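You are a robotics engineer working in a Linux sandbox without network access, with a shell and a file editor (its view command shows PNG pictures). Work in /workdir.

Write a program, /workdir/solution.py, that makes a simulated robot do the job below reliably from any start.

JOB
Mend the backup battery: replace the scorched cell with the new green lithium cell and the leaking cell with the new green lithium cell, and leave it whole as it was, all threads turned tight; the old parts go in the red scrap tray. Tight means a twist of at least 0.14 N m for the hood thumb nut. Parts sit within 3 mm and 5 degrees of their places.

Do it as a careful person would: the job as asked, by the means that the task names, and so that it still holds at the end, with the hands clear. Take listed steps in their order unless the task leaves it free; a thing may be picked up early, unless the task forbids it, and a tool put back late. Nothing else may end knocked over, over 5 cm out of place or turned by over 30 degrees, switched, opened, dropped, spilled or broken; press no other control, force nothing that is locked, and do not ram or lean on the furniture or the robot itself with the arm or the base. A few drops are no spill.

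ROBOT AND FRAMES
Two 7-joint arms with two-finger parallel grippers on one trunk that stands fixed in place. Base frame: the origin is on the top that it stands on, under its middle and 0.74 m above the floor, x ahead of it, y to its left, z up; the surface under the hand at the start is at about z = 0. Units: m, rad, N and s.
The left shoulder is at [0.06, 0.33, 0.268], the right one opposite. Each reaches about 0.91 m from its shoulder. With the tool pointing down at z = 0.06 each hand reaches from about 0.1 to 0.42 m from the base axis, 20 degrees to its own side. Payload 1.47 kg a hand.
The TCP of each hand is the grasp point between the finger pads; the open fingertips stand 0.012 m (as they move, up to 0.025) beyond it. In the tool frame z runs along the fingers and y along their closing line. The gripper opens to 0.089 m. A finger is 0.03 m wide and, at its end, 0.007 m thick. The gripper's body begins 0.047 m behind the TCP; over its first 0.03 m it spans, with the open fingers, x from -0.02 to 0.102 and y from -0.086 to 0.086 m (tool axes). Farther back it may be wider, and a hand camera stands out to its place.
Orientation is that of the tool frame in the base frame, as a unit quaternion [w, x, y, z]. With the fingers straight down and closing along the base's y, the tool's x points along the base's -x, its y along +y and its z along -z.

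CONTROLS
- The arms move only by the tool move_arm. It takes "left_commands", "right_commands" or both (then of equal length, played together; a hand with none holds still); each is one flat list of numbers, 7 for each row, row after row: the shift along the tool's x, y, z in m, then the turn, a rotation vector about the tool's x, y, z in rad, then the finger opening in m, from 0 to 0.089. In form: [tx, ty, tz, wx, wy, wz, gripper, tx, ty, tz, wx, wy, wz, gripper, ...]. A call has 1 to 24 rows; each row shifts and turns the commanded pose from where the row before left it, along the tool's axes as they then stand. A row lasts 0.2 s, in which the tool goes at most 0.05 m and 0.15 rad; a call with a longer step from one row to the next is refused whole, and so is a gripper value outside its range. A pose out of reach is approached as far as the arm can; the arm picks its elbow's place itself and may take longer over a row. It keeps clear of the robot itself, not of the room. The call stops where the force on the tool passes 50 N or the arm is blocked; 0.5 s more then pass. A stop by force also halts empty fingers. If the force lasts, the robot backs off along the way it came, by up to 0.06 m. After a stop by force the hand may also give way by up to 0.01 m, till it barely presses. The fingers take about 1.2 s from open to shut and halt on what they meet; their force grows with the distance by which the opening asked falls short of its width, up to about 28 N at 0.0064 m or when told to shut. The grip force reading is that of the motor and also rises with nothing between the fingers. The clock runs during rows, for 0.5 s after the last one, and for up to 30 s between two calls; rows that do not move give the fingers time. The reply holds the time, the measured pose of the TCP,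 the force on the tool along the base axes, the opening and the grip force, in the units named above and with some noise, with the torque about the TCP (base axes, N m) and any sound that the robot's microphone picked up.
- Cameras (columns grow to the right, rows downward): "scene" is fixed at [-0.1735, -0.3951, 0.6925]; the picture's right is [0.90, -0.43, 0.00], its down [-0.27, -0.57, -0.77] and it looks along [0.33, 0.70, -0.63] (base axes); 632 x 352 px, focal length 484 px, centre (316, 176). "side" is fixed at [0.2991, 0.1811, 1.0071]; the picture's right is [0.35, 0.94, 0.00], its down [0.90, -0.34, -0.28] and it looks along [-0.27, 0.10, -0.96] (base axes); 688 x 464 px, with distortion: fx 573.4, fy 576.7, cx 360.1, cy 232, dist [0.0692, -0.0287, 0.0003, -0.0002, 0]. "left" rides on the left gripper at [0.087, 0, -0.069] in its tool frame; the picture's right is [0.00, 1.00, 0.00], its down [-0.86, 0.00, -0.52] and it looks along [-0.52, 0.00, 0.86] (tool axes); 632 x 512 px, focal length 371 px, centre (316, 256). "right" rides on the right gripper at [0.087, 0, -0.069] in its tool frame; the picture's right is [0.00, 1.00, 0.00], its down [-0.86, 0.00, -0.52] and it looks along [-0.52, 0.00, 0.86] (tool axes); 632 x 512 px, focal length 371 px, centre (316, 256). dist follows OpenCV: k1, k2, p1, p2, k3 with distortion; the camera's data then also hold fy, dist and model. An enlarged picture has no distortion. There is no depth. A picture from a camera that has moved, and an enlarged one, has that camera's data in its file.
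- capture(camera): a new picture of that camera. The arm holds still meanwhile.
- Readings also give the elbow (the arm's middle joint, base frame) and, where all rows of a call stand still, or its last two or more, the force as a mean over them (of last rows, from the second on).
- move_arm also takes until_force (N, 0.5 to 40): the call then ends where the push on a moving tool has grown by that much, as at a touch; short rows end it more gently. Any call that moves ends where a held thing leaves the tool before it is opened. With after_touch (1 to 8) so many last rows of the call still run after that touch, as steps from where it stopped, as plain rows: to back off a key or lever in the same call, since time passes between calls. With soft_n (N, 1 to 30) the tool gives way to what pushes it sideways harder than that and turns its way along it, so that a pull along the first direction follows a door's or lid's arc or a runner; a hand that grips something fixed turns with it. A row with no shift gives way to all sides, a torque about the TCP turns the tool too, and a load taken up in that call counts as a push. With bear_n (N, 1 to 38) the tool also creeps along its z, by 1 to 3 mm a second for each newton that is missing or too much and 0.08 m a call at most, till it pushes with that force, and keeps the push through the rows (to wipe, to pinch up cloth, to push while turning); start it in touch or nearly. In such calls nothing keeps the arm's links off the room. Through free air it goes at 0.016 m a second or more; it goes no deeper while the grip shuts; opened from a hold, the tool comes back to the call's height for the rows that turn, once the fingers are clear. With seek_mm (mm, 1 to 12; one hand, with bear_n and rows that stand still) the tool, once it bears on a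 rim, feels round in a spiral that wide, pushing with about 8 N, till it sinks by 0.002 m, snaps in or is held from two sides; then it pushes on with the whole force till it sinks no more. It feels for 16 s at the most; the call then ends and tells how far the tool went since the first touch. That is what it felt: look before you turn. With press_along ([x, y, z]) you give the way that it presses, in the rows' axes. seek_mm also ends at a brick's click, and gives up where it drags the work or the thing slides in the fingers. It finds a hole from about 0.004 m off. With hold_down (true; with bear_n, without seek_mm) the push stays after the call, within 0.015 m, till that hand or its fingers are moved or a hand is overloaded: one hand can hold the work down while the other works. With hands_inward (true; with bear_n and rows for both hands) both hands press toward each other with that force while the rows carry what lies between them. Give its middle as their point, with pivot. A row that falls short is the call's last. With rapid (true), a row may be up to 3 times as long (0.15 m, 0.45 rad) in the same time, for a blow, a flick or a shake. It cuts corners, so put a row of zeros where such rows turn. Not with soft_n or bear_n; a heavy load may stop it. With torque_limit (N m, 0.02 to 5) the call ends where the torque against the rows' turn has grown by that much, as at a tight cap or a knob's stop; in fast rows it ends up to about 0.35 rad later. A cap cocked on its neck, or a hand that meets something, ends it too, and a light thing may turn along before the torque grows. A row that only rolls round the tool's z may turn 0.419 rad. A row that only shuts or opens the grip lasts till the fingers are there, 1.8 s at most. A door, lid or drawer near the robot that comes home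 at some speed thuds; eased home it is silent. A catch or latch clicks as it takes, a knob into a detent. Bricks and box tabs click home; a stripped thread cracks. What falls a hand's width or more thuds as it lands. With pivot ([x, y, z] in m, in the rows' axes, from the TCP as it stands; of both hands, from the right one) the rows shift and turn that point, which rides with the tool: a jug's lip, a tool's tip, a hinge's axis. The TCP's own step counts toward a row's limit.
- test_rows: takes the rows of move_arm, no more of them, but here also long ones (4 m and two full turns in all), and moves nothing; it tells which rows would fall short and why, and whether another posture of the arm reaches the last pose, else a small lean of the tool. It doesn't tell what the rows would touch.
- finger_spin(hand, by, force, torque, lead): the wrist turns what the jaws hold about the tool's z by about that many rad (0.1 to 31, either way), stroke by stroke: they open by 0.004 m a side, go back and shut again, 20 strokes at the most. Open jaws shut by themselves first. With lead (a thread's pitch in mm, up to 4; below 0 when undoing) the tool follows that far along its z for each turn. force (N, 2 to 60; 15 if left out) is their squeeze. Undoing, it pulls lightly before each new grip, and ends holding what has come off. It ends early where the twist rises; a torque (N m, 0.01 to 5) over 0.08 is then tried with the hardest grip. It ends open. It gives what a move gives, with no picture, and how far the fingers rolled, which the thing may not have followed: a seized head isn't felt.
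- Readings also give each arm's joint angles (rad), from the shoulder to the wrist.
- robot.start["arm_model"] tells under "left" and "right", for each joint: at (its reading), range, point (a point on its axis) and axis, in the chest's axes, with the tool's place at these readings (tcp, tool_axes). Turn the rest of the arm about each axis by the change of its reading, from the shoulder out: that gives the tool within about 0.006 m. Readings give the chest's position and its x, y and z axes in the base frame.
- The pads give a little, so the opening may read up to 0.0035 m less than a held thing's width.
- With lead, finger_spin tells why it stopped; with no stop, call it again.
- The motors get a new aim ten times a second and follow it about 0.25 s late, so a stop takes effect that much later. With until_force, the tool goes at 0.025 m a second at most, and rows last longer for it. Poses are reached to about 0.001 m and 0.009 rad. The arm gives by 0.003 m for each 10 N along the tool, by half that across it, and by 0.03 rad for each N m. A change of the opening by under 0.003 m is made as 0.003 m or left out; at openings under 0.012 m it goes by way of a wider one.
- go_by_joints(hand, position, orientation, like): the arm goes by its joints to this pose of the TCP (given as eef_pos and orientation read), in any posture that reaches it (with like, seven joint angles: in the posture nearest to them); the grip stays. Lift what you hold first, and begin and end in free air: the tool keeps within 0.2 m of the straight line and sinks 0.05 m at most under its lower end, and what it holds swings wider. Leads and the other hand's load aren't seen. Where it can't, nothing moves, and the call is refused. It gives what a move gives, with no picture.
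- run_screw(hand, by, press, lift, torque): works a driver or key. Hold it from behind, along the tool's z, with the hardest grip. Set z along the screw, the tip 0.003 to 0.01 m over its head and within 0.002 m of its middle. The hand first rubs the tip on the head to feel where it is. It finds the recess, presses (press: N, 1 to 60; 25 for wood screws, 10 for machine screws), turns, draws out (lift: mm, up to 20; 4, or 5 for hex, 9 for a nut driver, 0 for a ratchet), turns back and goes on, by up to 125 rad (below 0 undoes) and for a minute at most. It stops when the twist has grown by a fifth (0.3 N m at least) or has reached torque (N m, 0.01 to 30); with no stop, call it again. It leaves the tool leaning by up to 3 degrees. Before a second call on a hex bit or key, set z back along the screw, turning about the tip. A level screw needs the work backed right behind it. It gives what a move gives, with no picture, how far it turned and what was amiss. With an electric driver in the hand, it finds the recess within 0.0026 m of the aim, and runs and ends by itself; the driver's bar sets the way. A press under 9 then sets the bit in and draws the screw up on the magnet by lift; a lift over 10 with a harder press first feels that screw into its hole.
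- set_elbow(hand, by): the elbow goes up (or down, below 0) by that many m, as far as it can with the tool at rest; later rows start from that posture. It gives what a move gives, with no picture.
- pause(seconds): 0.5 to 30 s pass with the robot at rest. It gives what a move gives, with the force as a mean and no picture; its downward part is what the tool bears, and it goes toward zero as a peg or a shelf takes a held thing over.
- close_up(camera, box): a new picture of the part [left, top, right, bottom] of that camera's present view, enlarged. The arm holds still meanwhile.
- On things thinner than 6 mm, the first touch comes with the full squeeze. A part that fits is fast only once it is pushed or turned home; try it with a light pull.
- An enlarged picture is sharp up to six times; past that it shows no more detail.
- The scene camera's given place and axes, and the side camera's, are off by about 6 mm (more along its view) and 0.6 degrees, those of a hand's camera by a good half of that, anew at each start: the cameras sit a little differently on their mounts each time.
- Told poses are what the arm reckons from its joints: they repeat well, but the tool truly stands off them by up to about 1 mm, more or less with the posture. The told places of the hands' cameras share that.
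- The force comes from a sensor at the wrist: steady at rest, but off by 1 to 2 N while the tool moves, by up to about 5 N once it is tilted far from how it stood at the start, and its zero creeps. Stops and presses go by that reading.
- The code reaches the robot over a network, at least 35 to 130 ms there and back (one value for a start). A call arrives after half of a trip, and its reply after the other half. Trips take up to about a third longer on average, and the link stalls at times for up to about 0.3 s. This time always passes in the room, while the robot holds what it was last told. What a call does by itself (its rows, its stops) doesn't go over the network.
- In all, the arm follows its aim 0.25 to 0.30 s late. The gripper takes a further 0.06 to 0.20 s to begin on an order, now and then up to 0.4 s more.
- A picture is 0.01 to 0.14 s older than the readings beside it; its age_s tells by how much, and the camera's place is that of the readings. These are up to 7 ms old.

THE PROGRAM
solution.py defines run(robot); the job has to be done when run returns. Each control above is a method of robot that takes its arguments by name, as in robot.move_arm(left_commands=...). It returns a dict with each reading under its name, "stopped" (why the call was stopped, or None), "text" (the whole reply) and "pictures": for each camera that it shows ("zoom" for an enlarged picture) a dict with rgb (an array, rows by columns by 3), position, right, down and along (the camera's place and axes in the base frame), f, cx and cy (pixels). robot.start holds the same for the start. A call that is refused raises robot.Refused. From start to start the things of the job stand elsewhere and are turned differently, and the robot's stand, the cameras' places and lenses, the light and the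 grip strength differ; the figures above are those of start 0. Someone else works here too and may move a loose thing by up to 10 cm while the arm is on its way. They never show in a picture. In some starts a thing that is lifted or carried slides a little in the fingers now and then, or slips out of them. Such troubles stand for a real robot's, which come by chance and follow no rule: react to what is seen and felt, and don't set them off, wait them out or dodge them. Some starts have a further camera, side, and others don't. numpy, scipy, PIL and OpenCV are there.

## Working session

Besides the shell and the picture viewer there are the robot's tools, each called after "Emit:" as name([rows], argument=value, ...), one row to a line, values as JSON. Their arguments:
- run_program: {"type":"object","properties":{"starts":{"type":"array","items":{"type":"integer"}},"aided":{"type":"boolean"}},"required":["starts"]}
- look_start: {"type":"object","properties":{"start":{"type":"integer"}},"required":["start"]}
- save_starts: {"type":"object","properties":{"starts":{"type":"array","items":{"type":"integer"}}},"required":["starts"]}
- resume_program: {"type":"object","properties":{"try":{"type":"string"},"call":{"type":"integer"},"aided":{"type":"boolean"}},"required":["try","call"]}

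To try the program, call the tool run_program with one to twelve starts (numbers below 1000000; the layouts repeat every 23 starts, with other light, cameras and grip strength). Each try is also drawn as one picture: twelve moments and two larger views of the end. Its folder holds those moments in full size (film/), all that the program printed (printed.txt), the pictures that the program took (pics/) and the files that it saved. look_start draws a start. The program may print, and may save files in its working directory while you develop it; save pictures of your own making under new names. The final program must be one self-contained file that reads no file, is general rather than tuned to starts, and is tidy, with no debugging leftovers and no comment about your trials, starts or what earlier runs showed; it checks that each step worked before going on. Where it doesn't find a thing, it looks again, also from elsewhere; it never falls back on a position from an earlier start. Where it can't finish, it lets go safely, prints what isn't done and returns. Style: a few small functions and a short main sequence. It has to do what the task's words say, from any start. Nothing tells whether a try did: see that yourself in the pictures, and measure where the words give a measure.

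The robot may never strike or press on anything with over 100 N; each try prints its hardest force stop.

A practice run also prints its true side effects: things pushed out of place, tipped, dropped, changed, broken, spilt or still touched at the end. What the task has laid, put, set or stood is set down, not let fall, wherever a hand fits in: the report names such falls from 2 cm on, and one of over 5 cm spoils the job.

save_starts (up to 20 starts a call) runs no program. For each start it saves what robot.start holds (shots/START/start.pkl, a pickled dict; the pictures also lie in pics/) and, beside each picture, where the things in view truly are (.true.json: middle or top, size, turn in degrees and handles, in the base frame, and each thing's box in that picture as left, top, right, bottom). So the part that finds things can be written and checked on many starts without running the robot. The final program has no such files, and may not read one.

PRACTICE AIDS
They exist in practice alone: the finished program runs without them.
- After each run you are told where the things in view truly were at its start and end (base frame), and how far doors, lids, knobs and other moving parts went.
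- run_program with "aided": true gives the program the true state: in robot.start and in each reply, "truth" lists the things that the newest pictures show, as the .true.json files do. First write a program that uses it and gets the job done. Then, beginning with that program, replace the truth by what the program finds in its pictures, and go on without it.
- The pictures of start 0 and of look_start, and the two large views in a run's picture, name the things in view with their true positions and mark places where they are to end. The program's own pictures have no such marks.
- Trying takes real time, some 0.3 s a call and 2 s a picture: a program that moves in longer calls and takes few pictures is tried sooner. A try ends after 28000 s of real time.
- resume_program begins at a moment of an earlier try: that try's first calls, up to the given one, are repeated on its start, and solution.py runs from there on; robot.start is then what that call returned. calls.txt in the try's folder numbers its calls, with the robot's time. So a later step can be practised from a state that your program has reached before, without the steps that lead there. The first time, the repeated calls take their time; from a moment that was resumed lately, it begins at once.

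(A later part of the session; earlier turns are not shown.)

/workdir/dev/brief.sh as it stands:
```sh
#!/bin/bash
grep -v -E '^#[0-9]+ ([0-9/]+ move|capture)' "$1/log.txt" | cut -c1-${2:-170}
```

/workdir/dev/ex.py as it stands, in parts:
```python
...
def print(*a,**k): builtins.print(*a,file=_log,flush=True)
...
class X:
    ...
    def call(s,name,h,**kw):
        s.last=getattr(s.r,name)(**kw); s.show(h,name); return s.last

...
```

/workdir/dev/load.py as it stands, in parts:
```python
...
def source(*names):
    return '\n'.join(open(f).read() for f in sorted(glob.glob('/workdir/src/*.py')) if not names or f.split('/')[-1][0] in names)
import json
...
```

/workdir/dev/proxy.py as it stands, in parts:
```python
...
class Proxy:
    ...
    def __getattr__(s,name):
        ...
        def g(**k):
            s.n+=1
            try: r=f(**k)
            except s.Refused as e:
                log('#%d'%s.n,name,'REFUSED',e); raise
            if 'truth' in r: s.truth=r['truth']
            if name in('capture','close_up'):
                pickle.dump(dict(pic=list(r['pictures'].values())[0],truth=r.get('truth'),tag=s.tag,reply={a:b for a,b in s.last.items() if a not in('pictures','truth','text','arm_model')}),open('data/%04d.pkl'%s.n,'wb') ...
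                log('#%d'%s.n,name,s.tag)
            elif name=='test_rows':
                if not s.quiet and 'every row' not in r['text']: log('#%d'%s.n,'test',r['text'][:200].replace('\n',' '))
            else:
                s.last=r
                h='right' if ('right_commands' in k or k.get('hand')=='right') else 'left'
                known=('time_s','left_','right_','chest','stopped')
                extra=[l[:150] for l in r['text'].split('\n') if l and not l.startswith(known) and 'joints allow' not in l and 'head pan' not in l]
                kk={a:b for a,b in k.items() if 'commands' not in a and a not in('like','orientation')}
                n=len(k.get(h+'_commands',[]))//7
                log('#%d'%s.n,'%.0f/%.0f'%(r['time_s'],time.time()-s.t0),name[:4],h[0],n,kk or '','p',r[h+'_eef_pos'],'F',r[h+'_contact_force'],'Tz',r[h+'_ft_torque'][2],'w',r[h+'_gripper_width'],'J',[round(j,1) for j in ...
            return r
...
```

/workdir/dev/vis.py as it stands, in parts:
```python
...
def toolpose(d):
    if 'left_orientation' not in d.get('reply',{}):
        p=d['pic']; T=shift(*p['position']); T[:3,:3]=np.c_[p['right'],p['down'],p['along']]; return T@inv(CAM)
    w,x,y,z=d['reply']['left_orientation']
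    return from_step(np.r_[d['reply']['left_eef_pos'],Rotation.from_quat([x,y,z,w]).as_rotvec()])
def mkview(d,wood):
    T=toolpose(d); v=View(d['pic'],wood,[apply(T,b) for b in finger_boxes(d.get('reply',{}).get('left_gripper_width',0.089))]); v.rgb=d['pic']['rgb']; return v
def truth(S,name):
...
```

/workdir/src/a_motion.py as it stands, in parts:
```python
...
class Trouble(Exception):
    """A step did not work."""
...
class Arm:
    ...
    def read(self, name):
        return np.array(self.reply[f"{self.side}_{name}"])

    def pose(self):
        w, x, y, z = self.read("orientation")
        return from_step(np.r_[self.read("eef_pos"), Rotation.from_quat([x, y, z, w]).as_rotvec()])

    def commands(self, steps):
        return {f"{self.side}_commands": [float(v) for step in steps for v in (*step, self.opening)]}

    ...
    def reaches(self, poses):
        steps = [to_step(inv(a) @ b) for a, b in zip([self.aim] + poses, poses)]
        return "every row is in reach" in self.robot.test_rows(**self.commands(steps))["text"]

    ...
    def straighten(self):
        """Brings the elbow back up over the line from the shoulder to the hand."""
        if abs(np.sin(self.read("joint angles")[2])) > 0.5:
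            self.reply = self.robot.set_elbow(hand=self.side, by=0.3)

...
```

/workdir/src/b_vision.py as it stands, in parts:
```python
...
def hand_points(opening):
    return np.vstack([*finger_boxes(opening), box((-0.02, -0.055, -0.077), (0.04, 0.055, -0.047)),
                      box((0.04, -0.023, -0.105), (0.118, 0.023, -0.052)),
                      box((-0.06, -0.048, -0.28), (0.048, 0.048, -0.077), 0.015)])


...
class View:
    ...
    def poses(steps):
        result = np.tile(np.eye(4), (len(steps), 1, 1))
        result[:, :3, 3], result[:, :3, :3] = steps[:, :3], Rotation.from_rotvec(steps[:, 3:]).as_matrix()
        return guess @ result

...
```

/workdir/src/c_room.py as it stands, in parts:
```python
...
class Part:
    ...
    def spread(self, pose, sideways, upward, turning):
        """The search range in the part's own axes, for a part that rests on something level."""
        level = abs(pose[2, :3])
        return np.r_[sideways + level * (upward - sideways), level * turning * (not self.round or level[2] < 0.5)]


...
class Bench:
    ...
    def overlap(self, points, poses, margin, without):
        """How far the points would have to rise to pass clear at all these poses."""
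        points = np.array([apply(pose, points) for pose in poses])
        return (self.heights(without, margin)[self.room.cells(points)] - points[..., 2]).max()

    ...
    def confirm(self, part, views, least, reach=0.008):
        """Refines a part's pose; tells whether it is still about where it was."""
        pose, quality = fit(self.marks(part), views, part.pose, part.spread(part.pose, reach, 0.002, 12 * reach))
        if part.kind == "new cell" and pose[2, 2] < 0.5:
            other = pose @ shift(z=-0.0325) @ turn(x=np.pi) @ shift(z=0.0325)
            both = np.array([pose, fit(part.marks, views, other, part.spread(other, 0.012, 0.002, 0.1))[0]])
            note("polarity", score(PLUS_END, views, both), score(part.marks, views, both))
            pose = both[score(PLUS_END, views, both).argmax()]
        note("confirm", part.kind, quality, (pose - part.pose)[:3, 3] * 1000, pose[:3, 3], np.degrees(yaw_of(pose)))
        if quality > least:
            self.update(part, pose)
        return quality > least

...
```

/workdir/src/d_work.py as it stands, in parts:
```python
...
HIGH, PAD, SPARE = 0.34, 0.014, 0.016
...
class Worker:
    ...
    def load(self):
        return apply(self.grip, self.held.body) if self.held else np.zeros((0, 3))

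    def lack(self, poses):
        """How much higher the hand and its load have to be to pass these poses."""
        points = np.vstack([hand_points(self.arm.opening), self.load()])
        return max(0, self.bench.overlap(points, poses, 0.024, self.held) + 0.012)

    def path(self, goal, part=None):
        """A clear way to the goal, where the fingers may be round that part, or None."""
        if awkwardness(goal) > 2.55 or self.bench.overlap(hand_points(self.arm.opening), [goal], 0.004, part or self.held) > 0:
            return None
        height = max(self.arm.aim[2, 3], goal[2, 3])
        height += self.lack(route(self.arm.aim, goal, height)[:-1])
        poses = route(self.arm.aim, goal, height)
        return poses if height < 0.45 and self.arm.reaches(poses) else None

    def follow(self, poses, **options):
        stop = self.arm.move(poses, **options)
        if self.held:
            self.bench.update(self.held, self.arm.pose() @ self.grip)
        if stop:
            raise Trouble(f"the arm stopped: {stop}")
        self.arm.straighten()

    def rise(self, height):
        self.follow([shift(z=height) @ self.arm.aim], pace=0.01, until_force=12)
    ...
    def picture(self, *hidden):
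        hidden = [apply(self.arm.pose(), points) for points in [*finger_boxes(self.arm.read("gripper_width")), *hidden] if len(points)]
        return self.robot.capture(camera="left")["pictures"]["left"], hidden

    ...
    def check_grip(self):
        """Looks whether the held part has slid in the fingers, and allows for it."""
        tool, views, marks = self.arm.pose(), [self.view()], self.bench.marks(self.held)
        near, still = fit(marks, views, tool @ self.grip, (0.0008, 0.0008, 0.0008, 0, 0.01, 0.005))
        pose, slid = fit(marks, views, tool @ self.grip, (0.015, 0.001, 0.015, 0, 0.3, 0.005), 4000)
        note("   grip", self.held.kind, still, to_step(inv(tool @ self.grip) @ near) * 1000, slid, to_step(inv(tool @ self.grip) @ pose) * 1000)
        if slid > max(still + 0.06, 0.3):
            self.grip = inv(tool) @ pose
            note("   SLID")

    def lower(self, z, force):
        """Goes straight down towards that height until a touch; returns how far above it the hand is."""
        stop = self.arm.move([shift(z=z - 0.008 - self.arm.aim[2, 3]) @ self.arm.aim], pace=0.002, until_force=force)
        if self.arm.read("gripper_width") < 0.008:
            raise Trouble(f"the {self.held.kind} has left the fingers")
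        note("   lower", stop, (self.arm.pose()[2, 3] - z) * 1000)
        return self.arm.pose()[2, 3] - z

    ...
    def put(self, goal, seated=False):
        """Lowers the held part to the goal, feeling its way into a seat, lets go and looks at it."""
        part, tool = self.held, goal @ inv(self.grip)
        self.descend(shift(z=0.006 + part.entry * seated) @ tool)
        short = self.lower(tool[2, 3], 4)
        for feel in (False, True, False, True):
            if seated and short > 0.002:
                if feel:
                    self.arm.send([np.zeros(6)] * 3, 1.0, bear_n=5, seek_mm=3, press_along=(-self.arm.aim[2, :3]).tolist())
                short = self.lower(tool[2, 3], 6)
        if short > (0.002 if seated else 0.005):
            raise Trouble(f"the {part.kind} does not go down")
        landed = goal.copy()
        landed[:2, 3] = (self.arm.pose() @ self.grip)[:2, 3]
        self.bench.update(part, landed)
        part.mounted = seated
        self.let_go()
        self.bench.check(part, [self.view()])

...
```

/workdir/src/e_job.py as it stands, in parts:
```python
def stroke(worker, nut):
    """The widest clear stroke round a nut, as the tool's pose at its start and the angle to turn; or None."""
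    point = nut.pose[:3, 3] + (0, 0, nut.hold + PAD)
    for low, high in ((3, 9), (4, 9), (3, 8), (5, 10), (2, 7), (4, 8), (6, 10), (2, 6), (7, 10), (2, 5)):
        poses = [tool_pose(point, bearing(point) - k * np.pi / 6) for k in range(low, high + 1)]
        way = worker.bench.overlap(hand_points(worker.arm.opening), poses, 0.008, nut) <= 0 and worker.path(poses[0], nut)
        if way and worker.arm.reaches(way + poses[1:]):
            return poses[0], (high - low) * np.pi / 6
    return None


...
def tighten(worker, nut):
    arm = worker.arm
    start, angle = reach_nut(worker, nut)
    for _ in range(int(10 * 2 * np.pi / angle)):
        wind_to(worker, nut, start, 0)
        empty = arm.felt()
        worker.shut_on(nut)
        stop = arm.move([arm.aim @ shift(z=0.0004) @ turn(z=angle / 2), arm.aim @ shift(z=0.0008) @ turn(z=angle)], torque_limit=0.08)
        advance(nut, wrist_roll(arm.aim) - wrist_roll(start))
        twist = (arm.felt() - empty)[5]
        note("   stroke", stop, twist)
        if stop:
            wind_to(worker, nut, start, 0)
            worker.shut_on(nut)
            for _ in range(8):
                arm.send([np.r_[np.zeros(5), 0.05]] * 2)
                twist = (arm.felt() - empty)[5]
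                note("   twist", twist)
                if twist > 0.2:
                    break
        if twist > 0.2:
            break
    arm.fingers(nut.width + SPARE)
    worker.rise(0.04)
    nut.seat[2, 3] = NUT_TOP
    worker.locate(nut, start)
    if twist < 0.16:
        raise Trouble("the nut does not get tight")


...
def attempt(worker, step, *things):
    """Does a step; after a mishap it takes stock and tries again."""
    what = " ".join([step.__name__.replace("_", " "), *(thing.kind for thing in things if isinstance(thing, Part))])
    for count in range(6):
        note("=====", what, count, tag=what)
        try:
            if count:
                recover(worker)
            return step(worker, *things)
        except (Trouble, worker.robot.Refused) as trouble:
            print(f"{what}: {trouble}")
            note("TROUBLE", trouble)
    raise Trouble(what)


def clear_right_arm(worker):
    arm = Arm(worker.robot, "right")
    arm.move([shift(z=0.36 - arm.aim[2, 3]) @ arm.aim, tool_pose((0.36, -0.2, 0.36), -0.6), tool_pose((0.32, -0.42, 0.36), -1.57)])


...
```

View /workdir/start0/pics/000_side.png

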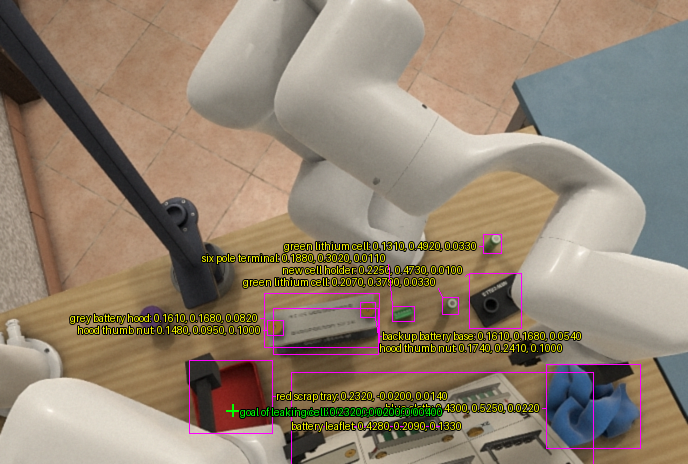

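```bash
cd /workdir; dev/brief.sh runs/020_start10 | head -150; ls runs; ls runs/020_start10 runs/020_start10/data | grep -v '^0.*pkl'
```

```text
===== survey 0
#11 16/7 set_ l 0 {'by': 0.3} p [0.2838, 0.0575, 0.3411] F [0.0, 0.1, 0.0] Tz -0.01 w 0.0888 J [0.3, -0.5, 0.4, 2.1, 0.2, 1.5, 1.9]  left hand out of reach, approached as
#15 20/9 set_ l 0 {'by': 0.3} p [0.3136, -0.1402, 0.3406] F [-0.1, 0.0, 0.1] Tz -0.01 w 0.0888 J [0.6, 0.2, 0.6, 1.5, -0.1, 1.5, 1.0]  left hand out of reach, approached 
#34 39/20 set_ l 0 {'by': 0.3} p [0.2749, -0.1143, 0.3399] F [0.0, 0.2, -0.1] Tz 0.0 w 0.0888 J [0.6, 0.1, 0.5, 1.7, -0.0, 1.4, -0.4]  left hand out of reach, approached 
find battery 0.479 (277 196 -2 up1.0: 0.48) (282 196 -2 up1.0: 0.36) (277 196 -2 up1.0: 0.48) (280 188 3 up1.0: 0.34) (265 198 -1 up1.0: 0.24) (276 199 -2 up1.0: 0.45)
confirm battery 0.480 [0.0000 0.0000 0.0000] [0.2765 0.1957 -0.0016] -87.545
#47 70/41 set_ l 0 {'by': 0.3} p [0.2795, 0.1222, 0.2199] F [-0.1, 0.2, -0.1] Tz -0.01 w 0.0888 J [0.5, -0.6, 0.2, 2.6, 0.1, 1.1, 1.5]  left hand out of reach, approached
calibrated 20 [-0.50 0.37 -2.64 2.55 -2.73 -1.90] [0.42 0.79 9.70] 0.148
confirm battery 0.566 [1.44 1.52 1.69] [0.2779 0.1972 0.0001] -87.558
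find tray 0.644 (197 24 27 up1.0: 0.64) (197 24 27 up1.0: 0.64) (198 24 27 up1.0: 0.60) (197 24 27 up1.0: 0.64) (197 24 27 up1.0: 0.64) (208 16 27 up1.0: 0.37)
confirm tray 0.771 [-0.0483 -0.0242 -0.0767] [0.1970 0.0236 0.0265] -79.037
find holder 0.594 (167 468 20 up1.0: 0.59) (166 471 18 up1.0: 0.54) (167 465 22 up1.0: 0.54) (174 495 19 up1.0: 0.26) (165 469 19 up1.0: 0.58) (169 468 20 up1.0: 0.56)
confirm holder 0.594 [0.0000 0.0000 0.0000] [0.1668 0.4683 0.0195] 82.052
find new cell 0.537 (183 368 65 up1.0: 0.54) (232 413 64 up1.0: 0.52) (289 -184 6 up0.0: 0.18) (275 -188 6 up0.0: 0.20) (275 -183 6 up0.0: 0.21) (186 -181 7 up0.0: 0.23)
confirm new cell 0.537 [-0.0048 0.0350 -0.0363] [0.1835 0.3679 0.0648] 24.098
find new cell 0.520 (232 413 64 up1.0: 0.52) (275 -183 6 up0.0: 0.21) (186 -181 7 up0.0: 0.23) (274 -189 6 up0.0: 0.20) (187 284 12 up0.0: 0.19) (289 -177 8 up0.0: 0.16)
confirm new cell 0.520 [0.0000 0.0000 0.0000] [0.2321 0.4132 0.0644] 50.032
===== stand ready new cell 0
   (30 tests failed; last: left hand would fall short: row 8 (row 8: the arm would meet the robot's body; short by 0.073 m and 0.0 rad; no clear posture reaches the last 
   (30 tests failed; last: left hand would fall short: row 8 (row 8: the arm would meet the robot's body; short by 0.073 m and 0.0 rad; no clear posture reaches the last 
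confirm new cell 0.650 [-0.0813 -0.0474 0.2920] [0.1834 0.3678 0.0651] 24.098
   (30 tests failed; last: left hand would fall short: row 7 (row 7: joint 2, 4 at its end (1 is at the shoulder); short by 0.041 m and 0.035 rad; no clear posture reache
   arrived [-0.02 -0.38 -0.80 1.91 0.14 -2.13]
   grip new cell 0.636 [-0.13 -0.35 0.20 -0.00 10.00 5.00] 0.649 [1.50 -0.36 0.90 0.00 29.09 -0.10]
   grip new cell 0.660 [-0.02 -0.20 0.19 0.00 10.00 -4.90] 0.673 [2.01 -0.16 1.01 0.00 37.10 1.37]
   arrived [-0.07 -0.50 0.03 5.33 5.32 -0.92]
   lower stopped in row 5 (left hand): the force on the tool changed by as much as was asked; the commanded pose now lies on the row's line, as far along as the tool got 
confirm new cell 0.689 [-0.5014 0.0986 -0.6603] [0.2677 0.3486 0.0643] 1.702
===== stand ready new cell 0
===== make room 0
===== take off nut 0
confirm battery 0.584 [0.30 0.94 0.64] [0.2782 0.1982 0.0007] -87.665
confirm nut 0.717 [0.0297 -0.2861 -0.0675] [0.2752 0.2718 0.1076] -87.665
   arrived [-0.13 -0.43 -0.38 1.22 -1.59 -3.01]
   pull 0.400
   grip nut 0.689 [0.64 -0.31 -0.06 -0.00 9.87 -2.69] 0.702 [-0.61 -0.35 -1.32 -0.00 29.30 3.31]
   grip nut 0.654 [0.74 -0.34 -0.18 -0.00 9.32 -4.33] 0.656 [0.16 -0.32 -0.76 0.00 20.70 -0.67]
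   arrived [-0.49 -0.07 -0.32 -2.18 3.40 0.93]
   lower stopped in row 5 (left hand): the force on the tool changed by as much as was asked; the commanded pose now lies on the row's line, as far along as the tool got 
confirm nut 0.790 [1.30 0.01 2.00] [0.3332 0.3319 0.0150] 29.599
===== take off nut 0
confirm battery 0.479 [-0.06 -0.79 -0.09] [0.2782 0.1974 0.0006] -87.620
confirm nut 0.555 [0.0082 0.0732 0.0025] [0.2813 0.1235 0.1076] -87.620
   arrived [0.24 -0.17 -0.19 -4.47 0.24 0.93]
   pull 0.300
   grip nut 0.546 [0.77 -0.48 -0.10 0.00 8.88 0.32] 0.551 [2.03 -0.45 1.18 -0.00 -6.78 1.69]
   grip nut 0.720 [0.79 -0.42 -0.02 -0.00 5.47 3.44] 0.721 [1.91 -0.34 1.09 -0.00 -9.91 0.94]
   arrived [0.61 -0.12 -0.11 -1.97 -1.67 -3.91]
   lower stopped in row 6 (left hand): the force on the tool changed by as much as was asked; the commanded pose now lies on the row's line, as far along as the tool got 
confirm nut 0.788 [0.43 -1.58 1.99] [0.3171 0.0575 0.0150] -65.571
===== take off hood 0
confirm battery 0.502 [-0.0565 -0.1665 -0.1665] [0.2781 0.1972 0.0004] -87.529
confirm hood 0.759 [-0.0007 0.0056 0.1308] [0.2781 0.1972 0.0946] -87.667
   arrived [-0.59 -0.10 -0.43 -2.83 -0.06 3.95]
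   grip hood 0.799 [0.25 0.02 -0.53 -0.00 0.94 -4.12] 0.799 [0.24 0.01 -0.56 -0.00 0.45 -4.05]
#415 473/335 set_ l 0 {'by': 0.3} p [0.1231, 0.14, 0.1482] F [0.1, 0.4, -0.4] Tz -0.01 w 0.052 J [1.0, -1.0, 0.3, 3.0, 0.3, 1.2, 1.1]  left hand out of reach, approached 
   grip hood 0.785 [-0.59 -0.41 -0.64 -0.00 1.03 -1.39] 0.785 [-0.59 -0.40 -0.66 0.00 1.44 -1.44]
#420 482/339 set_ l 0 {'by': 0.3} p [0.1233, 0.1393, 0.0341] F [-0.1, 0.5, -0.6] Tz -0.01 w 0.052 J [1.7, -0.6, -0.7, 3.2, -0.7, 0.6, 1.7]  left hand out of reach, approa
   arrived [-0.14 0.67 0.23 -4.57 -0.69 1.26]
   lower stopped in row 5 (left hand): the force on the tool changed by as much as was asked; the commanded pose now lies on the row's line, as far along as the tool got 
#424 489/341 set_ l 0 {'by': 0.3} p [0.1231, 0.1401, 0.0688] F [0.2, 0.5, -0.2] Tz -0.02 w 0.0679 J [1.5, -0.8, -0.4, 3.2, -0.4, 0.8, 1.5]  left hand out of reach, approa
confirm hood 0.866 [-0.5224 -0.2135 0.5710] [0.1233 0.1394 0.0236] 2.430
===== take off board 0
#430 496/344 set_ l 0 {'by': 0.3} p [0.2285, 0.1954, 0.1443] F [0.1, 0.6, -0.3] Tz -0.01 w 0.0379 J [0.9, -0.9, -0.2, 3.0, -0.2, 1.1, -0.7]  left hand out of reach, appro
confirm battery 0.598 [-0.0034 -0.2160 0.0106] [0.2781 0.1970 0.0004] -87.473
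confirm board 0.715 [0.0016 0.0392 0.2828] [0.2781 0.1970 0.0773] -87.557
   arrived [0.23 0.03 -0.47 0.06 -2.83 0.21]
   grip board 0.688 [0.57 0.20 -0.08 -0.00 -1.35 -2.67] 0.688 [0.56 0.20 -0.07 0.00 -1.51 -2.69]
#446 511/351 set_ l 0 {'by': 0.3} p [0.3161, 0.4439, 0.1498] F [0.2, 0.4, -0.6] Tz -0.01 w 0.0221 J [-0.0, -0.6, -0.4, 2.8, -0.3, 1.0, -0.9]  left hand out of reach, appr
   grip board 0.661 [-0.44 -0.26 0.05 0.00 -0.24 0.92] 0.661 [-0.44 -0.27 0.08 -0.00 -0.51 0.84]
#451 519/354 set_ l 0 {'by': 0.3} p [0.316, 0.4444, 0.0372] F [0.1, 0.4, -0.6] Tz -0.01 w 0.0221 J [0.0, -0.2, -0.5, 2.9, -0.3, 0.4, -1.0]  left hand out of reach, approa
   arrived [-0.49 -0.30 -0.23 1.49 -4.22 -2.02]
   lower stopped in row 5 (left hand): the force on the tool changed by as much as was asked; the commanded pose now lies on the row's line, as far along as the tool got 
confirm board 0.566 [-0.03 -0.30 -1.32] [0.3159 0.4443 0.0017] -42.481
===== find bad cells 0
confirm battery 0.664 [0.0503 0.0964 -0.5430] [0.2782 0.1971 -0.0001] -87.637
rings [0.0381 0.1077 0.3574] [0.08 0.12 -1.24] [0.0473 0.1082 0.3480] [0.51 0.88 -0.41]
===== scrap old cell 0
confirm battery 0.605 [0.1914 0.1093 -0.6936] [0.2784 0.1972 -0.0008] -87.488
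confirm old cell 0.621 [0.0196 0.4461 -0.2332] [0.2777 0.2126 0.0740] -87.488
   arrived [-0.29 0.31 -0.52 1.45 -1.38 -0.03]
confirm tray 0.864 [0.4126 -0.2149 0.6248] [0.1974 0.0234 0.0271] -79.106
   grip old cell 0.598 [0.18 -0.33 0.79 0.00 9.97 4.80] 0.642 [3.99 -0.31 4.43 0.00 38.03 -0.91]
   arrived [0.05 -0.10 -0.28 -0.00 2.77 5.65]
   lower stopped in row 6 (left hand): the force on the tool changed by as much as was asked; the commanded pose now lies on the row's line, as far along as the tool got 
confirm old cell 0.715 [0.36 -0.90 -0.09] [0.1938 0.0419 0.0689] -90.000
===== mount new cell 0
confirm new cell 0.628 [0.5779 0.0237 0.4779] [0.2683 0.3486 0.0648] 1.702
   arrived [-1.00 -0.09 -0.08 0.03 -2.00 -2.29]
TROUBLE there is no place for the new cell
===== mount new cell 1
   grip new cell 0.671 [0.16 -0.27 0.05 0.00 7.26 0.42] 0.671 [0.19 -0.27 0.08 0.00 7.37 1.19]
   grip new cell 0.662 [0.44 -0.55 0.23 0.00 9.07 2.99] 0.663 [0.11 -0.54 -0.03 0.00 6.05 4.39]
   arrived [-0.01 0.27 0.28 0.03 -2.00 -0.00]
   lower stopped in row 5 (left hand): the force on the tool changed by as much as was asked; the commanded pose now lies on the row's line, as far along as the tool got 
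confirm new cell 0.639 [-0.95 -0.51 -1.55] [0.2677 0.3476 0.0634] 1.833
#535 605/392 set_ l 0 {'by': 0.3} p [0.2753, 0.0479, 0.3395] F [-0.1, 0.2, 0.1] Tz -0.01 w 0.0883 J [0.3, -0.5, 0.4, 2.1, 0.2, 1.5, 1.9]  left hand out of reach, approach
#539 609/394 set_ l 0 {'by': 0.3} p [0.2981, -0.1581, 0.3396] F [-0.2, 0.4, -0.1] Tz -0.01 w 0.0883 J [0.6, 0.3, 0.7, 1.4, -0.2, 1.5, 1.4]  left hand out of reach, approa
#558 626/400 set_ l 0 {'by': 0.3} p [0.2704, -0.1172, 0.3407] F [-0.2, 0.2, 0.0] Tz -0.01 w 0.0883 J [0.6, 0.1, 0.6, 1.7, -0.0, 1.4, -0.3]  left hand out of reach, approa
confirm battery 0.622 [-0.5693 -0.0487 0.0297] [0.2778 0.1971 -0.0008] -87.664
confirm tray 0.776 [-0.32 0.39 -1.10] [0.1971 0.0238 0.0260] -79.079
confirm holder 0.669 [-0.4199 0.2506 -0.3907] [0.1664 0.4686 0.0191] 82.592
confirm hood 0.833 [-0.3857 -0.0591 -0.5922] [0.1229 0.1393 0.0230] 2.475
confirm board 0.646 [-0.36 -0.07 -1.47] [0.3156 0.4442 0.0002] -42.444
confirm nut 0.727 [-1.42 -0.54 -1.99] [0.3318 0.3314 0.0130] 29.599
confirm nut 0.714 [-0.76 1.16 -2.00] [0.3163 0.0587 0.0130] -65.571
confirm new cell 0.518 [0.97 0.04 1.08] [0.2687 0.3477 0.0645] 1.833
confirm new cell 0.526 [-0.0131 -0.0778 0.2176] [0.2321 0.4131 0.0646] 50.032
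confirm old cell 0.610 [-0.5305 0.4135 -0.2669] [0.1932 0.0423 0.0686] -90.000
confirm new cell 0.632 [0.2989 0.0457 0.3299] [0.2690 0.3477 0.0649] 1.833
   arrived [-0.40 -0.31 0.26 0.10 -6.00 -0.00]
TROUBLE there is no place for the new cell
===== mount new cell 2
   grip new cell 0.656 [-0.60 -0.33 -0.12 0.00 5.02 4.93] 0.656 [-0.67 -0.32 -0.19 0.00 4.85 5.00]
   grip new cell 0.656 [-0.61 -0.41 -0.16 0.00 3.37 5.00] 0.656 [-0.57 -0.43 -0.13 -0.00 4.03 5.00]
   arrived [0.09 0.19 -0.16 0.04 -2.00 2.00]
   lower stopped in row 5 (left hand): the force on the tool changed by as much as was asked; the commanded pose now lies on the row's line, as far along as the tool got 
confirm new cell 0.638 [-1.41 -0.19 -1.81] [0.2671 0.3476 0.0632] 1.833
#602 679/421 set_ l 0 {'by': 0.3} p [0.2893, 0.0487, 0.3395] F [-0.3, 0.2, 0.0] Tz -0.01 w 0.0888 J [0.4, -0.4, 0.4, 2.1, 0.2, 1.4, 2.0]  left hand out of reach, approach
#606 683/423 set_ l 0 {'by': 0.3} p [0.3135, -0.1433, 0.3392] F [-0.3, 0.2, -0.1] Tz -0.01 w 0.0888 J [0.6, 0.2, 0.6, 1.5, -0.1, 1.5, 1.1]  left hand out of reach, approa
confirm battery 0.613 [-0.1363 0.0440 0.0379] [0.2777 0.1972 -0.0007] -87.748
confirm tray 0.781 [-0.3256 -0.0362 -0.0194] [0.1967 0.0238 0.0260] -79.160
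confirm holder 0.672 [-0.0167 -0.0857 -0.4800] [0.1664 0.4685 0.0186] 82.320
confirm hood 0.828 [-0.0059 -0.0459 0.0168] [0.1229 0.1393 0.0230] 2.450
confirm board 0.636 [-0.0751 -0.0217 -0.1974] [0.3155 0.4442 0.0000] -42.358
confirm nut 0.723 [-0.0656 -0.1462 -0.1693] [0.3317 0.3312 0.0128] 29.599
confirm nut 0.710 [-0.0169 -0.0336 -0.0584] [0.3163 0.0586 0.0129] -65.571
confirm new cell 0.541 [1.08 -0.04 1.42] [0.2682 0.3476 0.0646] 1.833
confirm new cell 0.521 [0.0058 -0.0099 -0.2032] [0.2321 0.4131 0.0644] 50.032
confirm old cell 0.619 [-0.0944 -0.0071 0.2085] [0.1931 0.0423 0.0689] -90.000
confirm new cell 0.638 [0.2017 0.1298 0.4402] [0.2684 0.3477 0.0651] 1.833
   arrived [-0.68 0.19 -0.25 -8.00 -0.13 -2.00]
TROUBLE there is no place for the new cell
===== mount new cell 3
   grip new cell 0.668 [-0.38 -0.64 -0.61 -0.00 3.24 3.08] 0.668 [-0.30 -0.64 -0.57 0.00 4.58 0.55]
   grip new cell 0.666 [-0.41 -0.73 -0.56 -0.00 4.62 3.29] 0.666 [-0.47 -0.73 -0.59 -0.00 3.60 4.84]
   arrived [-0.71 -0.13 0.15 0.00 -0.00 0.00]
   lower stopped in row 5 (left hand): the force on the tool changed by as much as was asked; the commanded pose now lies on the row's line, as far along as the tool got 
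confirm new cell 0.644 [-0.98 -0.71 -1.86] [0.2669 0.3473 0.0631] 1.948
#668 757/452 set_ l 0 {'by': 0.3} p [0.2814, 0.045, 0.3393] F [-0.3, 0.3, 0.1] Tz -0.02 w 0.0883 J [0.5, -0.4, 0.3, 2.1, 0.1, 1.4, 2.0]  left hand out of reach, approache
confirm battery 0.613 [0.1641 -0.0485 -0.1889] [0.2778 0.1971 -0.0009] -87.704
confirm tray 0.764 [0.3747 -0.1294 -0.0860] [0.1971 0.0237 0.0259] -78.972
confirm holder 0.671 [-0.0216 -0.0134 0.1185] [0.1664 0.4685 0.0188] 82.430
confirm hood 0.827 [0.0368 -0.0129 -0.0364] [0.1229 0.1393 0.0230] 2.372
confirm board 0.649 [0.2175 -0.0512 -0.1471] [0.3157 0.4441 -0.0001] -42.430
confirm nut 0.718 [0.1593 0.1107 -0.0948] [0.3319 0.3313 0.0127] 29.599
confirm nut 0.703 [-0.0145 -0.0695 -0.1042] [0.3163 0.0586 0.0128] -65.571
confirm new cell 0.518 [0.94 0.08 1.18] [0.2678 0.3474 0.0643] 1.948
confirm new cell 0.535 [0.0473 -0.0099 0.0733] [0.2322 0.4131 0.0645] 50.032
confirm old cell 0.615 [0.0986 -0.1526 -0.2068] [0.1932 0.0422 0.0686] -90.000
003_start0
004_start0
005_start10
006_start10
007_start10
008_start10
009_start10
010_start10
011_start10
012_start10
013_start10
014_start10
015_start10
016_start10
017_start21
017_start9
018_start23
018_start32
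019_start15
019_start22
020_start10
runs/020_start10:
calls.txt
data
film
film.png
log.txt
pics
printed.txt
solution.py
source.py

runs/020_start10/data:
state_0001.pk
state_0057.pk
state_0177.pk
state_0179.pk
state_0287.pk
state_0395.pk
state_0425.pk
state_0455.pk
state_0463.pk
state_0494.pk
```

```bash
cd /workdir; python - <<'E'
import re
def sub(f,a,b,c=1):
    s=open(f).read(); assert s.count(a)>=1,(f,a); open(f,'w').write(s.replace(a,b) if c==0 else s.replace(a,b,c))
f='src/d_work.py'
sub(f,'''    def lack(self, poses):
        """How much higher the hand and its load have to be to pass these poses."""
        points = np.vstack([hand_points(self.arm.opening), self.load()])
''','''    def hand(self):
        """Points on the hand, with the room that it needs to let go."""
        return hand_points(self.held.width + SPARE if self.held else self.arm.opening)

    def lack(self, poses):
        """How much higher the hand and its load have to be to pass these poses."""
        points = np.vstack([self.hand(), self.load()])
''')
sub(f,'self.bench.overlap(hand_points(self.arm.opening), [goal]','self.bench.overlap(self.hand(), [goal]')
sub(f,'''            raise Trouble(f"the arm stopped: {stop}")
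        self.arm.straighten()
''','''            raise Trouble(f"the arm stopped: {stop}")
        if len(poses) > 1:
            self.arm.straighten()
''')
sub(f,'still + 0.06','still + 0.08')
sub(f,'note("   lower", stop, ','note("   lower", bool(stop), ')
sub('src/e_job.py','worker.bench.overlap(hand_points(worker.arm.opening), poses','worker.bench.overlap(worker.hand(), poses')
sub('src/e_job.py','note("   stroke", stop, twist)','note("   stroke", bool(stop), twist)')
sub('src/c_room.py','part.spread(part.pose, reach, 0.002, 12 * reach))','part.spread(part.pose, reach, 0.002 if len(views) > 1 else 0.0005, 12 * reach))')
E
cat > dev/harness.py <<'E'
import time, pickle, numpy as np, builtins, os, glob, traceback, sys, shutil
_log=open('log.txt','w')
def log(*a): builtins.print(*a,file=_log,flush=True)
def fmt(x):
    if isinstance(x,(float,np.floating)): return '%.3f'%x
    if isinstance(x,np.ndarray): return '['+' '.join(('%.4f' if np.max(np.abs(x))<0.7 else '%.2f')%v for v in x.ravel())+']'
    return str(x)
STATE={'tag':'','worker':None,'proxy':None}
def note(*a,tag=None):
    if tag: STATE['tag']=tag; a=(*a,'@%d'%STATE['proxy'].n)
    log(*[fmt(x) for x in a])
class Proxy:
    def __init__(s,robot,n=0):
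        s.r=robot; s.start=robot.start; s.Refused=robot.Refused; s.n=n; s.t0=time.time(); s.last=robot.start; s.tests=0; s.why=''
        os.makedirs('data',exist_ok=True)
    def __getattr__(s,name):
        f=getattr(s.r,name)
        def g(**k):
            s.n+=1
            try: r=f(**k)
            except s.Refused as e:
                log('#%d'%s.n,name,'REFUSED',e); raise
            if name=='test_rows':
                if 'every row' not in r['text']: s.tests+=1; s.why=r['text'][:160].replace('\n',' ')
                return r
            if s.tests: log('   (%d tests failed; last: %s)'%(s.tests,s.why)); s.tests=0
            if name in('capture','close_up'):
                import cv2
                w=STATE['worker']; pic=dict(list(r['pictures'].values())[0]); pic['png']=cv2.imencode('.png',pic.pop('rgb'))[1]
                st=dict(wood=w.wood,mount=STATE['View'].mount,held=w.held and w.bench.parts.index(w.held),grip=w.grip,parts=[(p.kind,p.pose,p.mounted,p.seat) for p in w.bench.parts]) if w else {}
                pickle.dump(dict(pic=pic,truth=r.get('truth'),tag=STATE['tag'],state=st,reply={a:b for a,b in s.last.items() if a not in('pictures','truth','text','arm_model')}),open('data/%04d.pkl'%s.n,'wb'))
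                log('#%d'%s.n,name)
            else:
                h='right' if ('right_commands' in k or k.get('hand')=='right') else 'left'
                s.last=r
                known=('time_s','left_','right_','chest','stopped')
                extra=[l[:150] for l in r['text'].split('\n') if l and not l.startswith(known) and 'joints allow' not in l and 'head pan' not in l and name!='set_elbow']
                kk={a:b for a,b in k.items() if 'commands' not in a and a not in('like','orientation','hand','press_along')}
                n=len(k.get(h+'_commands',[]))//7
                log('#%d'%s.n,'%.0f/%.0f'%(r['time_s'],time.time()-s.t0),name[:4],h[0],n,kk or '','p',r[h+'_eef_pos'],'F',r[h+'_contact_force'],'Tz',r[h+'_ft_torque'][2],'w',r[h+'_gripper_width'],'J',[round(j,1) for j in r[h+'_joint angles']],('STOP '+r['stopped'][:70]) if r['stopped'] else '',*extra)
            return r
        return g
def main(robot,patch=None,resume=None):
    """resume=(run dir name, call number): skips the attempts before that call."""
    src='\n'.join(open(f).read() for f in sorted(glob.glob('/workdir/src/*.py')))
    open('source.py','w').write(src)
    G={'note':note,'__name__':'job'}; exec(compile(src,'source.py','exec'),G)
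    init=G['Worker'].__init__
    def grab(self,r): init(self,r); STATE['worker']=self
    G['Worker'].__init__=grab; STATE['View']=G['View']
    p=Proxy(robot,resume[1] if resume else 0); STATE['proxy']=p
    att=G['attempt']; count=[0]
    if resume: G['clear_right_arm']=lambda w:None
    def attempt(worker,step,*things):
        b=worker.bench; i=count[0]; count[0]+=1
        if resume:
            f='/workdir/runs/%s/data/after_%02d.pk'%(resume[0],i)
            if os.path.exists(f) and pickle.load(open(f,'rb'))['n']<=resume[1]:
                shutil.copy(f,'data/'); return restore(G,worker,f)
        res=att(worker,step,*things)
        pickle.dump(dict(n=p.n,res=[b.parts.index(q) for q in res] if isinstance(res,list) else res,parts=[dict(vars(q)) for q in b.parts],heights=b.room and b.room.heights,wood=worker.wood,mount=G['View'].mount,aim=worker.arm.aim,opening=worker.arm.opening),open('data/after_%02d.pk'%i,'wb'))
        return res
    G['attempt']=attempt
    if patch: patch(G)
    try: G['run'](p)
    except Exception:
        log(traceback.format_exc()); raise
def restore(G,worker,file):
    s=pickle.load(open(file,'rb')); b=worker.bench
    for q,d in zip(b.parts,s['parts']): q.pose,q.mounted,q.seat=d['pose'],d['mounted'],d['seat']
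    b.room=G['Room']([]); b.room.heights=s['heights']; worker.wood=s['wood']; G['View'].mount=s['mount']; G['View'].calibrated=True; worker.arm.opening=s['opening']
    return [b.parts[i] for i in s['res']] if isinstance(s['res'],list) else s['res']
E
cat > dev/stub.sh <<'E'
#!/bin/bash
# usage: stub.sh [run call]
if [ -n "$1" ]; then R="resume=('$1',$2)"; fi
cat > /workdir/solution.py <<F
import sys
sys.path.insert(0,'/workdir/dev')
import harness
def run(robot): harness.main(robot,$R)
F
E
chmod +x dev/stub.sh
cat > dev/brief.sh <<'E'
#!/bin/bash
grep -v -E '^#[0-9]+ ([0-9/]+ (move|set_)|capture)' "$1/log.txt" | cut -c1-${2:-150}
E
python - <<'E'
# convert the states of run 020 into the new form
import pickle,sys
d='/workdir/runs/020_start10/data/'
order=[(57,None),(177,None),(179,None),(179,None),(287,None),(395,None),(425,None),(455,None),(463,[10,12]),(494,None)]
for i,(n,res) in enumerate(order):
    s=pickle.load(open(d+'state_%04d.pk'%n,'rb')); s['res']=res; pickle.dump(s,open(d+'after_%02d.pk'%i,'wb'))
print([p['kind'] for p in s['parts']])
E
sed -n 490,496p runs/020_start10/calls.txt | cut -c1-150; dev/stub.sh 020_start10 494
```

```text
['battery', 'tray', 'holder', 'hood', 'board', 'nut', 'nut', 'new cell', 'new cell', 'old cell', 'old cell', 'old cell', 'old cell']
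490 554.1 s move_arm
491 556.0 s move_arm
492 557.2 s move_arm
493 559.4 s move_arm
494 559.5 s capture
495 560.4 s move_arm
496 560.5 s test_rows
```

Emit:
resume_program(try="020_start10", call=494, aided=true)

```text
start 10: the program ran to its end; ended at 1315 s after 537 calls; force stops 0; side effects: none; picture: runs/021_start10/film.png
truly, at the start (base frame, m): backup battery base middle [0.278, 0.198, 0.054], turned -88.0 degrees; green lithium cell middle [0.276, 0.243, 0.043], turned -88.0 degrees; green lithium cell middle [0.232, 0.414, 0.033], turned 15.0 degrees; green lithium cell middle [0.279, 0.183, 0.043], turned -88.0 degrees; green lithium cell middle [0.183, 0.368, 0.033], turned 21.0 degrees; red contact board middle [0.278, 0.198, 0.083], turned -88.0 degrees; grey battery hood middle [0.278, 0.198, 0.082], turned -88.0 degrees; hood thumb nut middle [0.275, 0.272, 0.1], turned -88.0 degrees; hood thumb nut middle [0.281, 0.124, 0.1], turned -88.0 degrees; scorched cell middle [0.277, 0.213, 0.043], turned -88.0 degrees; leaking cell middle [0.28, 0.153, 0.043], turned -88.0 degrees; red scrap tray top [0.197, 0.024, 0.004], turned 101.0 degrees; blue cloth middle [0.43, 0.525, 0.022], its own corners [[0.35, 0.565, 0.009], [0.375, 0.535, 0.001], [0.477, 0.426, 0.001], [0.423, 0.607, 0.006]], 21% lying open; battery leaflet middle [0.491, 0.161, 0.133], turned -98.0 degrees; new cell holder middle [0.166, 0.469, 0.01], turned -98.0 degrees; teal t-shirt middle [0.479, -0.183, 0.035], its own corners (two of the hem, then the upper outer ends) [[0.56, -0.187, 0.002], [0.484, -0.206, 0.001], [0.463, -0.084, 0.001], [0.54, -0.256, 0.003]], the middle of its top edge [0.387, -0.13, 0.002], 17% lying open
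truly, at the end (base frame, m): backup battery base middle [0.276, 0.196, 0.054], turned -89.0 degrees; green lithium cell middle [0.276, 0.241, 0.043], turned -89.0 degrees; green lithium cell middle [0.277, 0.151, 0.043], turned -100.0 degrees; green lithium cell middle [0.277, 0.181, 0.043], turned -89.0 degrees; green lithium cell middle [0.276, 0.211, 0.043], turned -93.0 degrees; red contact board middle [0.277, 0.196, 0.083], turned -89.0 degrees; grey battery hood middle [0.277, 0.195, 0.082], turned 91.0 degrees; hood thumb nut middle [0.275, 0.27, 0.1], turned 48.0 degrees; hood thumb nut middle [0.278, 0.122, 0.1], turned 55.0 degrees; scorched cell middle [0.194, 0.043, 0.037], turned -99.0 degrees; leaking cell middle [0.222, 0.028, 0.037], turned -30.0 degrees; red scrap tray top [0.197, 0.024, 0.004], turned 101.0 degrees; folded teal t-shirt middle [0.293, -0.411, 0.031], turned -89.0 degrees; folded teal t-shirt middle [0.301, -0.406, 0.01], turned -91.0 degrees; battery leaflet middle [0.491, 0.161, 0.133], turned -98.0 degrees; red scrap tray middle [0.197, 0.024, 0.014], turned -79.0 degrees
The battery is mended.
```

```bash
cd /workdir; dev/brief.sh runs/021_start10; grep -n -A60 '===== tighten' runs/021_start10/log.txt | tail -75 | cut -c1-200 | sed 's/ J \[[^]]*\]//' | head -0
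```

```text
===== mount new cell 0 @494
confirm new cell 0.635 [0.5696 -0.0524 0.3849] [0.2683 0.3486 0.0647] 1.702
   arrived [-1.10 0.23 -0.58 4.00 0.06 -0.29]
confirm battery 0.598 [-0.3690 0.3627 -0.0689] [0.2780 0.1976 -0.0009] -87.712
   grip new cell 0.673 [0.80 0.13 0.13 -0.00 9.99 4.55] 0.677 [1.58 0.21 0.77 -0.00 19.11 1.28]
   arrived [-0.1760 0.4393 -0.0794 0.0508 -0.4850 0.3328]
   lower True 0.581
confirm battery 0.646 [0.3072 -0.4030 0.3429] [0.2783 0.1972 -0.0005] -87.610
confirm new cell 0.541 [0.1783 -0.4786 0.5000] [0.2779 0.2117 0.0750] -87.610
===== scrap old cell 0 @526
confirm battery 0.566 [-0.0975 -0.1027 0.3845] [0.2782 0.1971 -0.0001] -87.618
confirm old cell 0.664 [0.0732 0.1890 -0.0863] [0.2801 0.1523 0.0748] -87.618
   arrived [0.17 0.25 -0.12 2.83 0.06 1.98]
confirm tray 0.790 [-0.2150 0.0813 -0.6522] [0.1972 0.0235 0.0265] -79.088
   grip old cell 0.600 [0.05 -0.42 0.80 0.00 10.00 2.93] 0.612 [2.87 -0.45 3.31 0.00 35.89 4.85]
   arrived [0.14 0.34 0.42 -2.04 3.25 -1.61]
   lower True -0.513
confirm old cell 0.700 [0.0338 -0.2604 0.5000] [0.2225 0.0277 0.0695] -30.000
===== mount new cell 0 @558
confirm new cell 0.674 [0.0440 -0.2511 0.1960] [0.2322 0.4129 0.0646] 50.032
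   arrived [0.18 0.20 -0.32 -1.97 -0.35 -0.07]
confirm battery 0.585 [-0.1509 -0.5081 0.1956] [0.2781 0.1965 0.0001] -87.866
   grip new cell 0.636 [0.77 -0.38 0.02 0.00 9.92 -5.00] 0.682 [4.41 -0.26 3.48 -0.00 42.26 -2.64]
   arrived [-0.86 0.52 -0.72 -0.86 0.29 3.31]
   lower True 16.417
   lower True 15.217
   lower True -0.683
confirm battery 0.726 [-2.21 -0.36 -0.49] [0.2758 0.1962 -0.0004] -89.234
confirm new cell 0.497 [-0.2799 -0.1828 0.5000] [0.2762 0.1510 0.0751] -89.234
===== mount board 0 @593
confirm board 0.824 [-0.0840 -0.0199 -0.1862] [0.3159 0.4442 0.0015] -42.418
   arrived [-0.01 -0.06 0.39 1.86 -0.72 2.49]
confirm battery 0.438 [-0.0206 -0.3434 0.1262] [0.2758 0.1958 -0.0003] -89.446
   grip board 0.674 [0.12 -0.20 0.20 -0.00 -4.00 2.18] 0.673 [0.24 -0.21 0.31 0.00 -4.42 1.27]
   arrived [-0.48 -0.20 0.01 -1.64 2.43 -1.66]
   lower True 0.487
confirm battery 0.591 [0.2259 -0.0534 0.5000] [0.2761 0.1958 0.0002] -89.324
confirm board 0.771 [0.1787 0.2475 0.1849] [0.2762 0.1960 0.0770] -89.253
===== mount hood 0 @626
   (1 tests failed; last: left hand would fall short: row 3 (row 3: joint 2, 4 at its end (1 is at the shoulder); short by 0.009 m and 0.0 rad; anothe
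confirm hood 0.837 [-0.0623 -0.2019 -0.2842] [0.1232 0.1392 0.0233] 2.412
   (1 tests failed; last: left hand would fall short: row 3 (row 3: the arm would meet the robot's body; short by 0.035 m and 0.0 rad; another posture
   arrived [-0.01 0.11 -0.21 -2.04 1.96 0.11]
confirm battery 0.450 [0.1621 -0.1733 0.1261] [0.2762 0.1956 0.0003] -89.114
   grip hood 0.793 [-0.57 0.11 -0.22 0.00 1.20 0.85] 0.793 [-0.57 0.12 -0.23 -0.00 1.14 0.96]
   arrived [0.01 0.63 -0.46 -2.21 -0.58 1.33]
   lower True 15.157
   lower True -0.243
confirm battery 0.279 [-0.0816 -0.3783 -0.0573] [0.2761 0.1952 0.0003] -89.162
confirm hood 0.809 [0.1740 0.0114 -0.0589] [0.2763 0.1952 0.0942] -89.161
===== mount nut 0 @664
confirm nut 0.787 [-1.24 -0.29 -1.51] [0.3320 0.3316 0.0135] 29.599
   arrived [-0.31 0.44 0.39 -2.44 1.42 0.93]
confirm battery 0.491 [0.0859 0.1687 -0.0256] [0.2762 0.1954 0.0002] -89.001
   grip nut 0.704 [0.80 -0.50 -0.15 0.00 10.00 5.00] 0.706 [0.72 -0.50 -0.32 -0.00 20.93 3.68]
   arrived [-0.07 0.18 0.26 2.94 0.51 3.20]
   lower True 7.942
   lower True 7.942
   lower True 0.342
confirm battery 0.498 [-0.72 0.24 -0.37] [0.2755 0.1956 -0.0001] -89.026
confirm nut 0.726 [0.2612 -0.1491 0.5000] [0.2745 0.2695 0.1124] -89.026
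===== tighten nut 0 @699
confirm battery 0.566 [0.1919 0.6616 0.6917] [0.2757 0.1963 0.0006] -88.935
confirm nut 0.748 [0.0574 -0.2887 -0.2337] [0.2744 0.2700 0.1123] -88.935
   arrived [-0.12 -0.04 -0.36 -1.59 -1.21 3.70]
   stroke False -0.020
   stroke False -0.030
   stroke False -0.020
   stroke False 0.000
   stroke False 0.000
   stroke False 0.000
   stroke False 0.000
   stroke False 0.020
   stroke False 0.000
   stroke False -0.020
   stroke False 0.010
   stroke False -0.030
   stroke True -0.040
   twist -0.040
   twist -0.020
   twist -0.010
   twist -0.020
   twist 0.060
   twist 0.060
   twist 0.080
   twist 0.140
   stroke True -0.100
   twist 0.220
confirm battery 0.558 [0.5515 -0.2467 -0.6033] [0.2762 0.1961 -0.0000] -88.262
confirm nut 0.719 [-0.0500 -0.3161 -0.2476] [0.2739 0.2697 0.1067] -88.262
===== mount nut 0 @845
confirm nut 0.772 [-0.50 0.96 -1.40] [0.3166 0.0585 0.0136] -65.571
   arrived [-0.04 0.04 -0.81 -3.36 2.16 0.53]
confirm battery 0.511 [0.18 -1.05 0.42] [0.2764 0.1950 0.0004] -88.226
   grip nut 0.503 [0.80 -0.28 -0.80 -0.00 7.68 -4.97] 0.505 [0.87 -0.29 -0.83 -0.00 11.76 -4.77]
   arrived [0.39 -0.39 -0.01 0.06 4.24 3.21]
   lower True 9.310
   lower True 9.310
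   lower True 1.010
confirm battery 0.632 [-0.2096 -0.0693 0.4952] [0.2762 0.1949 0.0009] -88.388
confirm nut 0.766 [-0.0185 -0.0110 0.3927] [0.2783 0.1210 0.1133] -88.388
===== tighten nut 0 @880
confirm battery 0.511 [-0.00 0.86 -0.67] [0.2762 0.1958 0.0002] -88.482
confirm nut 0.685 [-0.1650 0.0467 -0.1056] [0.2780 0.1219 0.1121] -88.482
   arrived [-0.13 -0.03 -0.59 1.84 0.79 3.00]
   stroke False -0.030
   stroke False -0.040
   stroke False 0.020
   stroke False -0.020
   stroke False 0.030
   stroke False 0.020
   stroke False 0.000
   stroke False -0.020
   stroke False -0.030
   stroke False 0.020
   stroke False 0.000
   stroke False 0.010
   stroke True -0.030
   twist 0.050
   twist 0.030
   twist -0.070
   twist 0.010
   twist -0.030
   twist 0.040
   twist -0.010
   twist 0.040
   stroke True -0.030
   twist 0.050
   twist 0.080
   twist 0.230
confirm battery 0.483 [0.6936 -0.2863 0.4057] [0.2769 0.1955 0.0006] -88.965
confirm nut 0.543 [-0.1184 0.3125 0.1685] [0.2781 0.1218 0.1078] -88.965
===== put back 0 @1030
```

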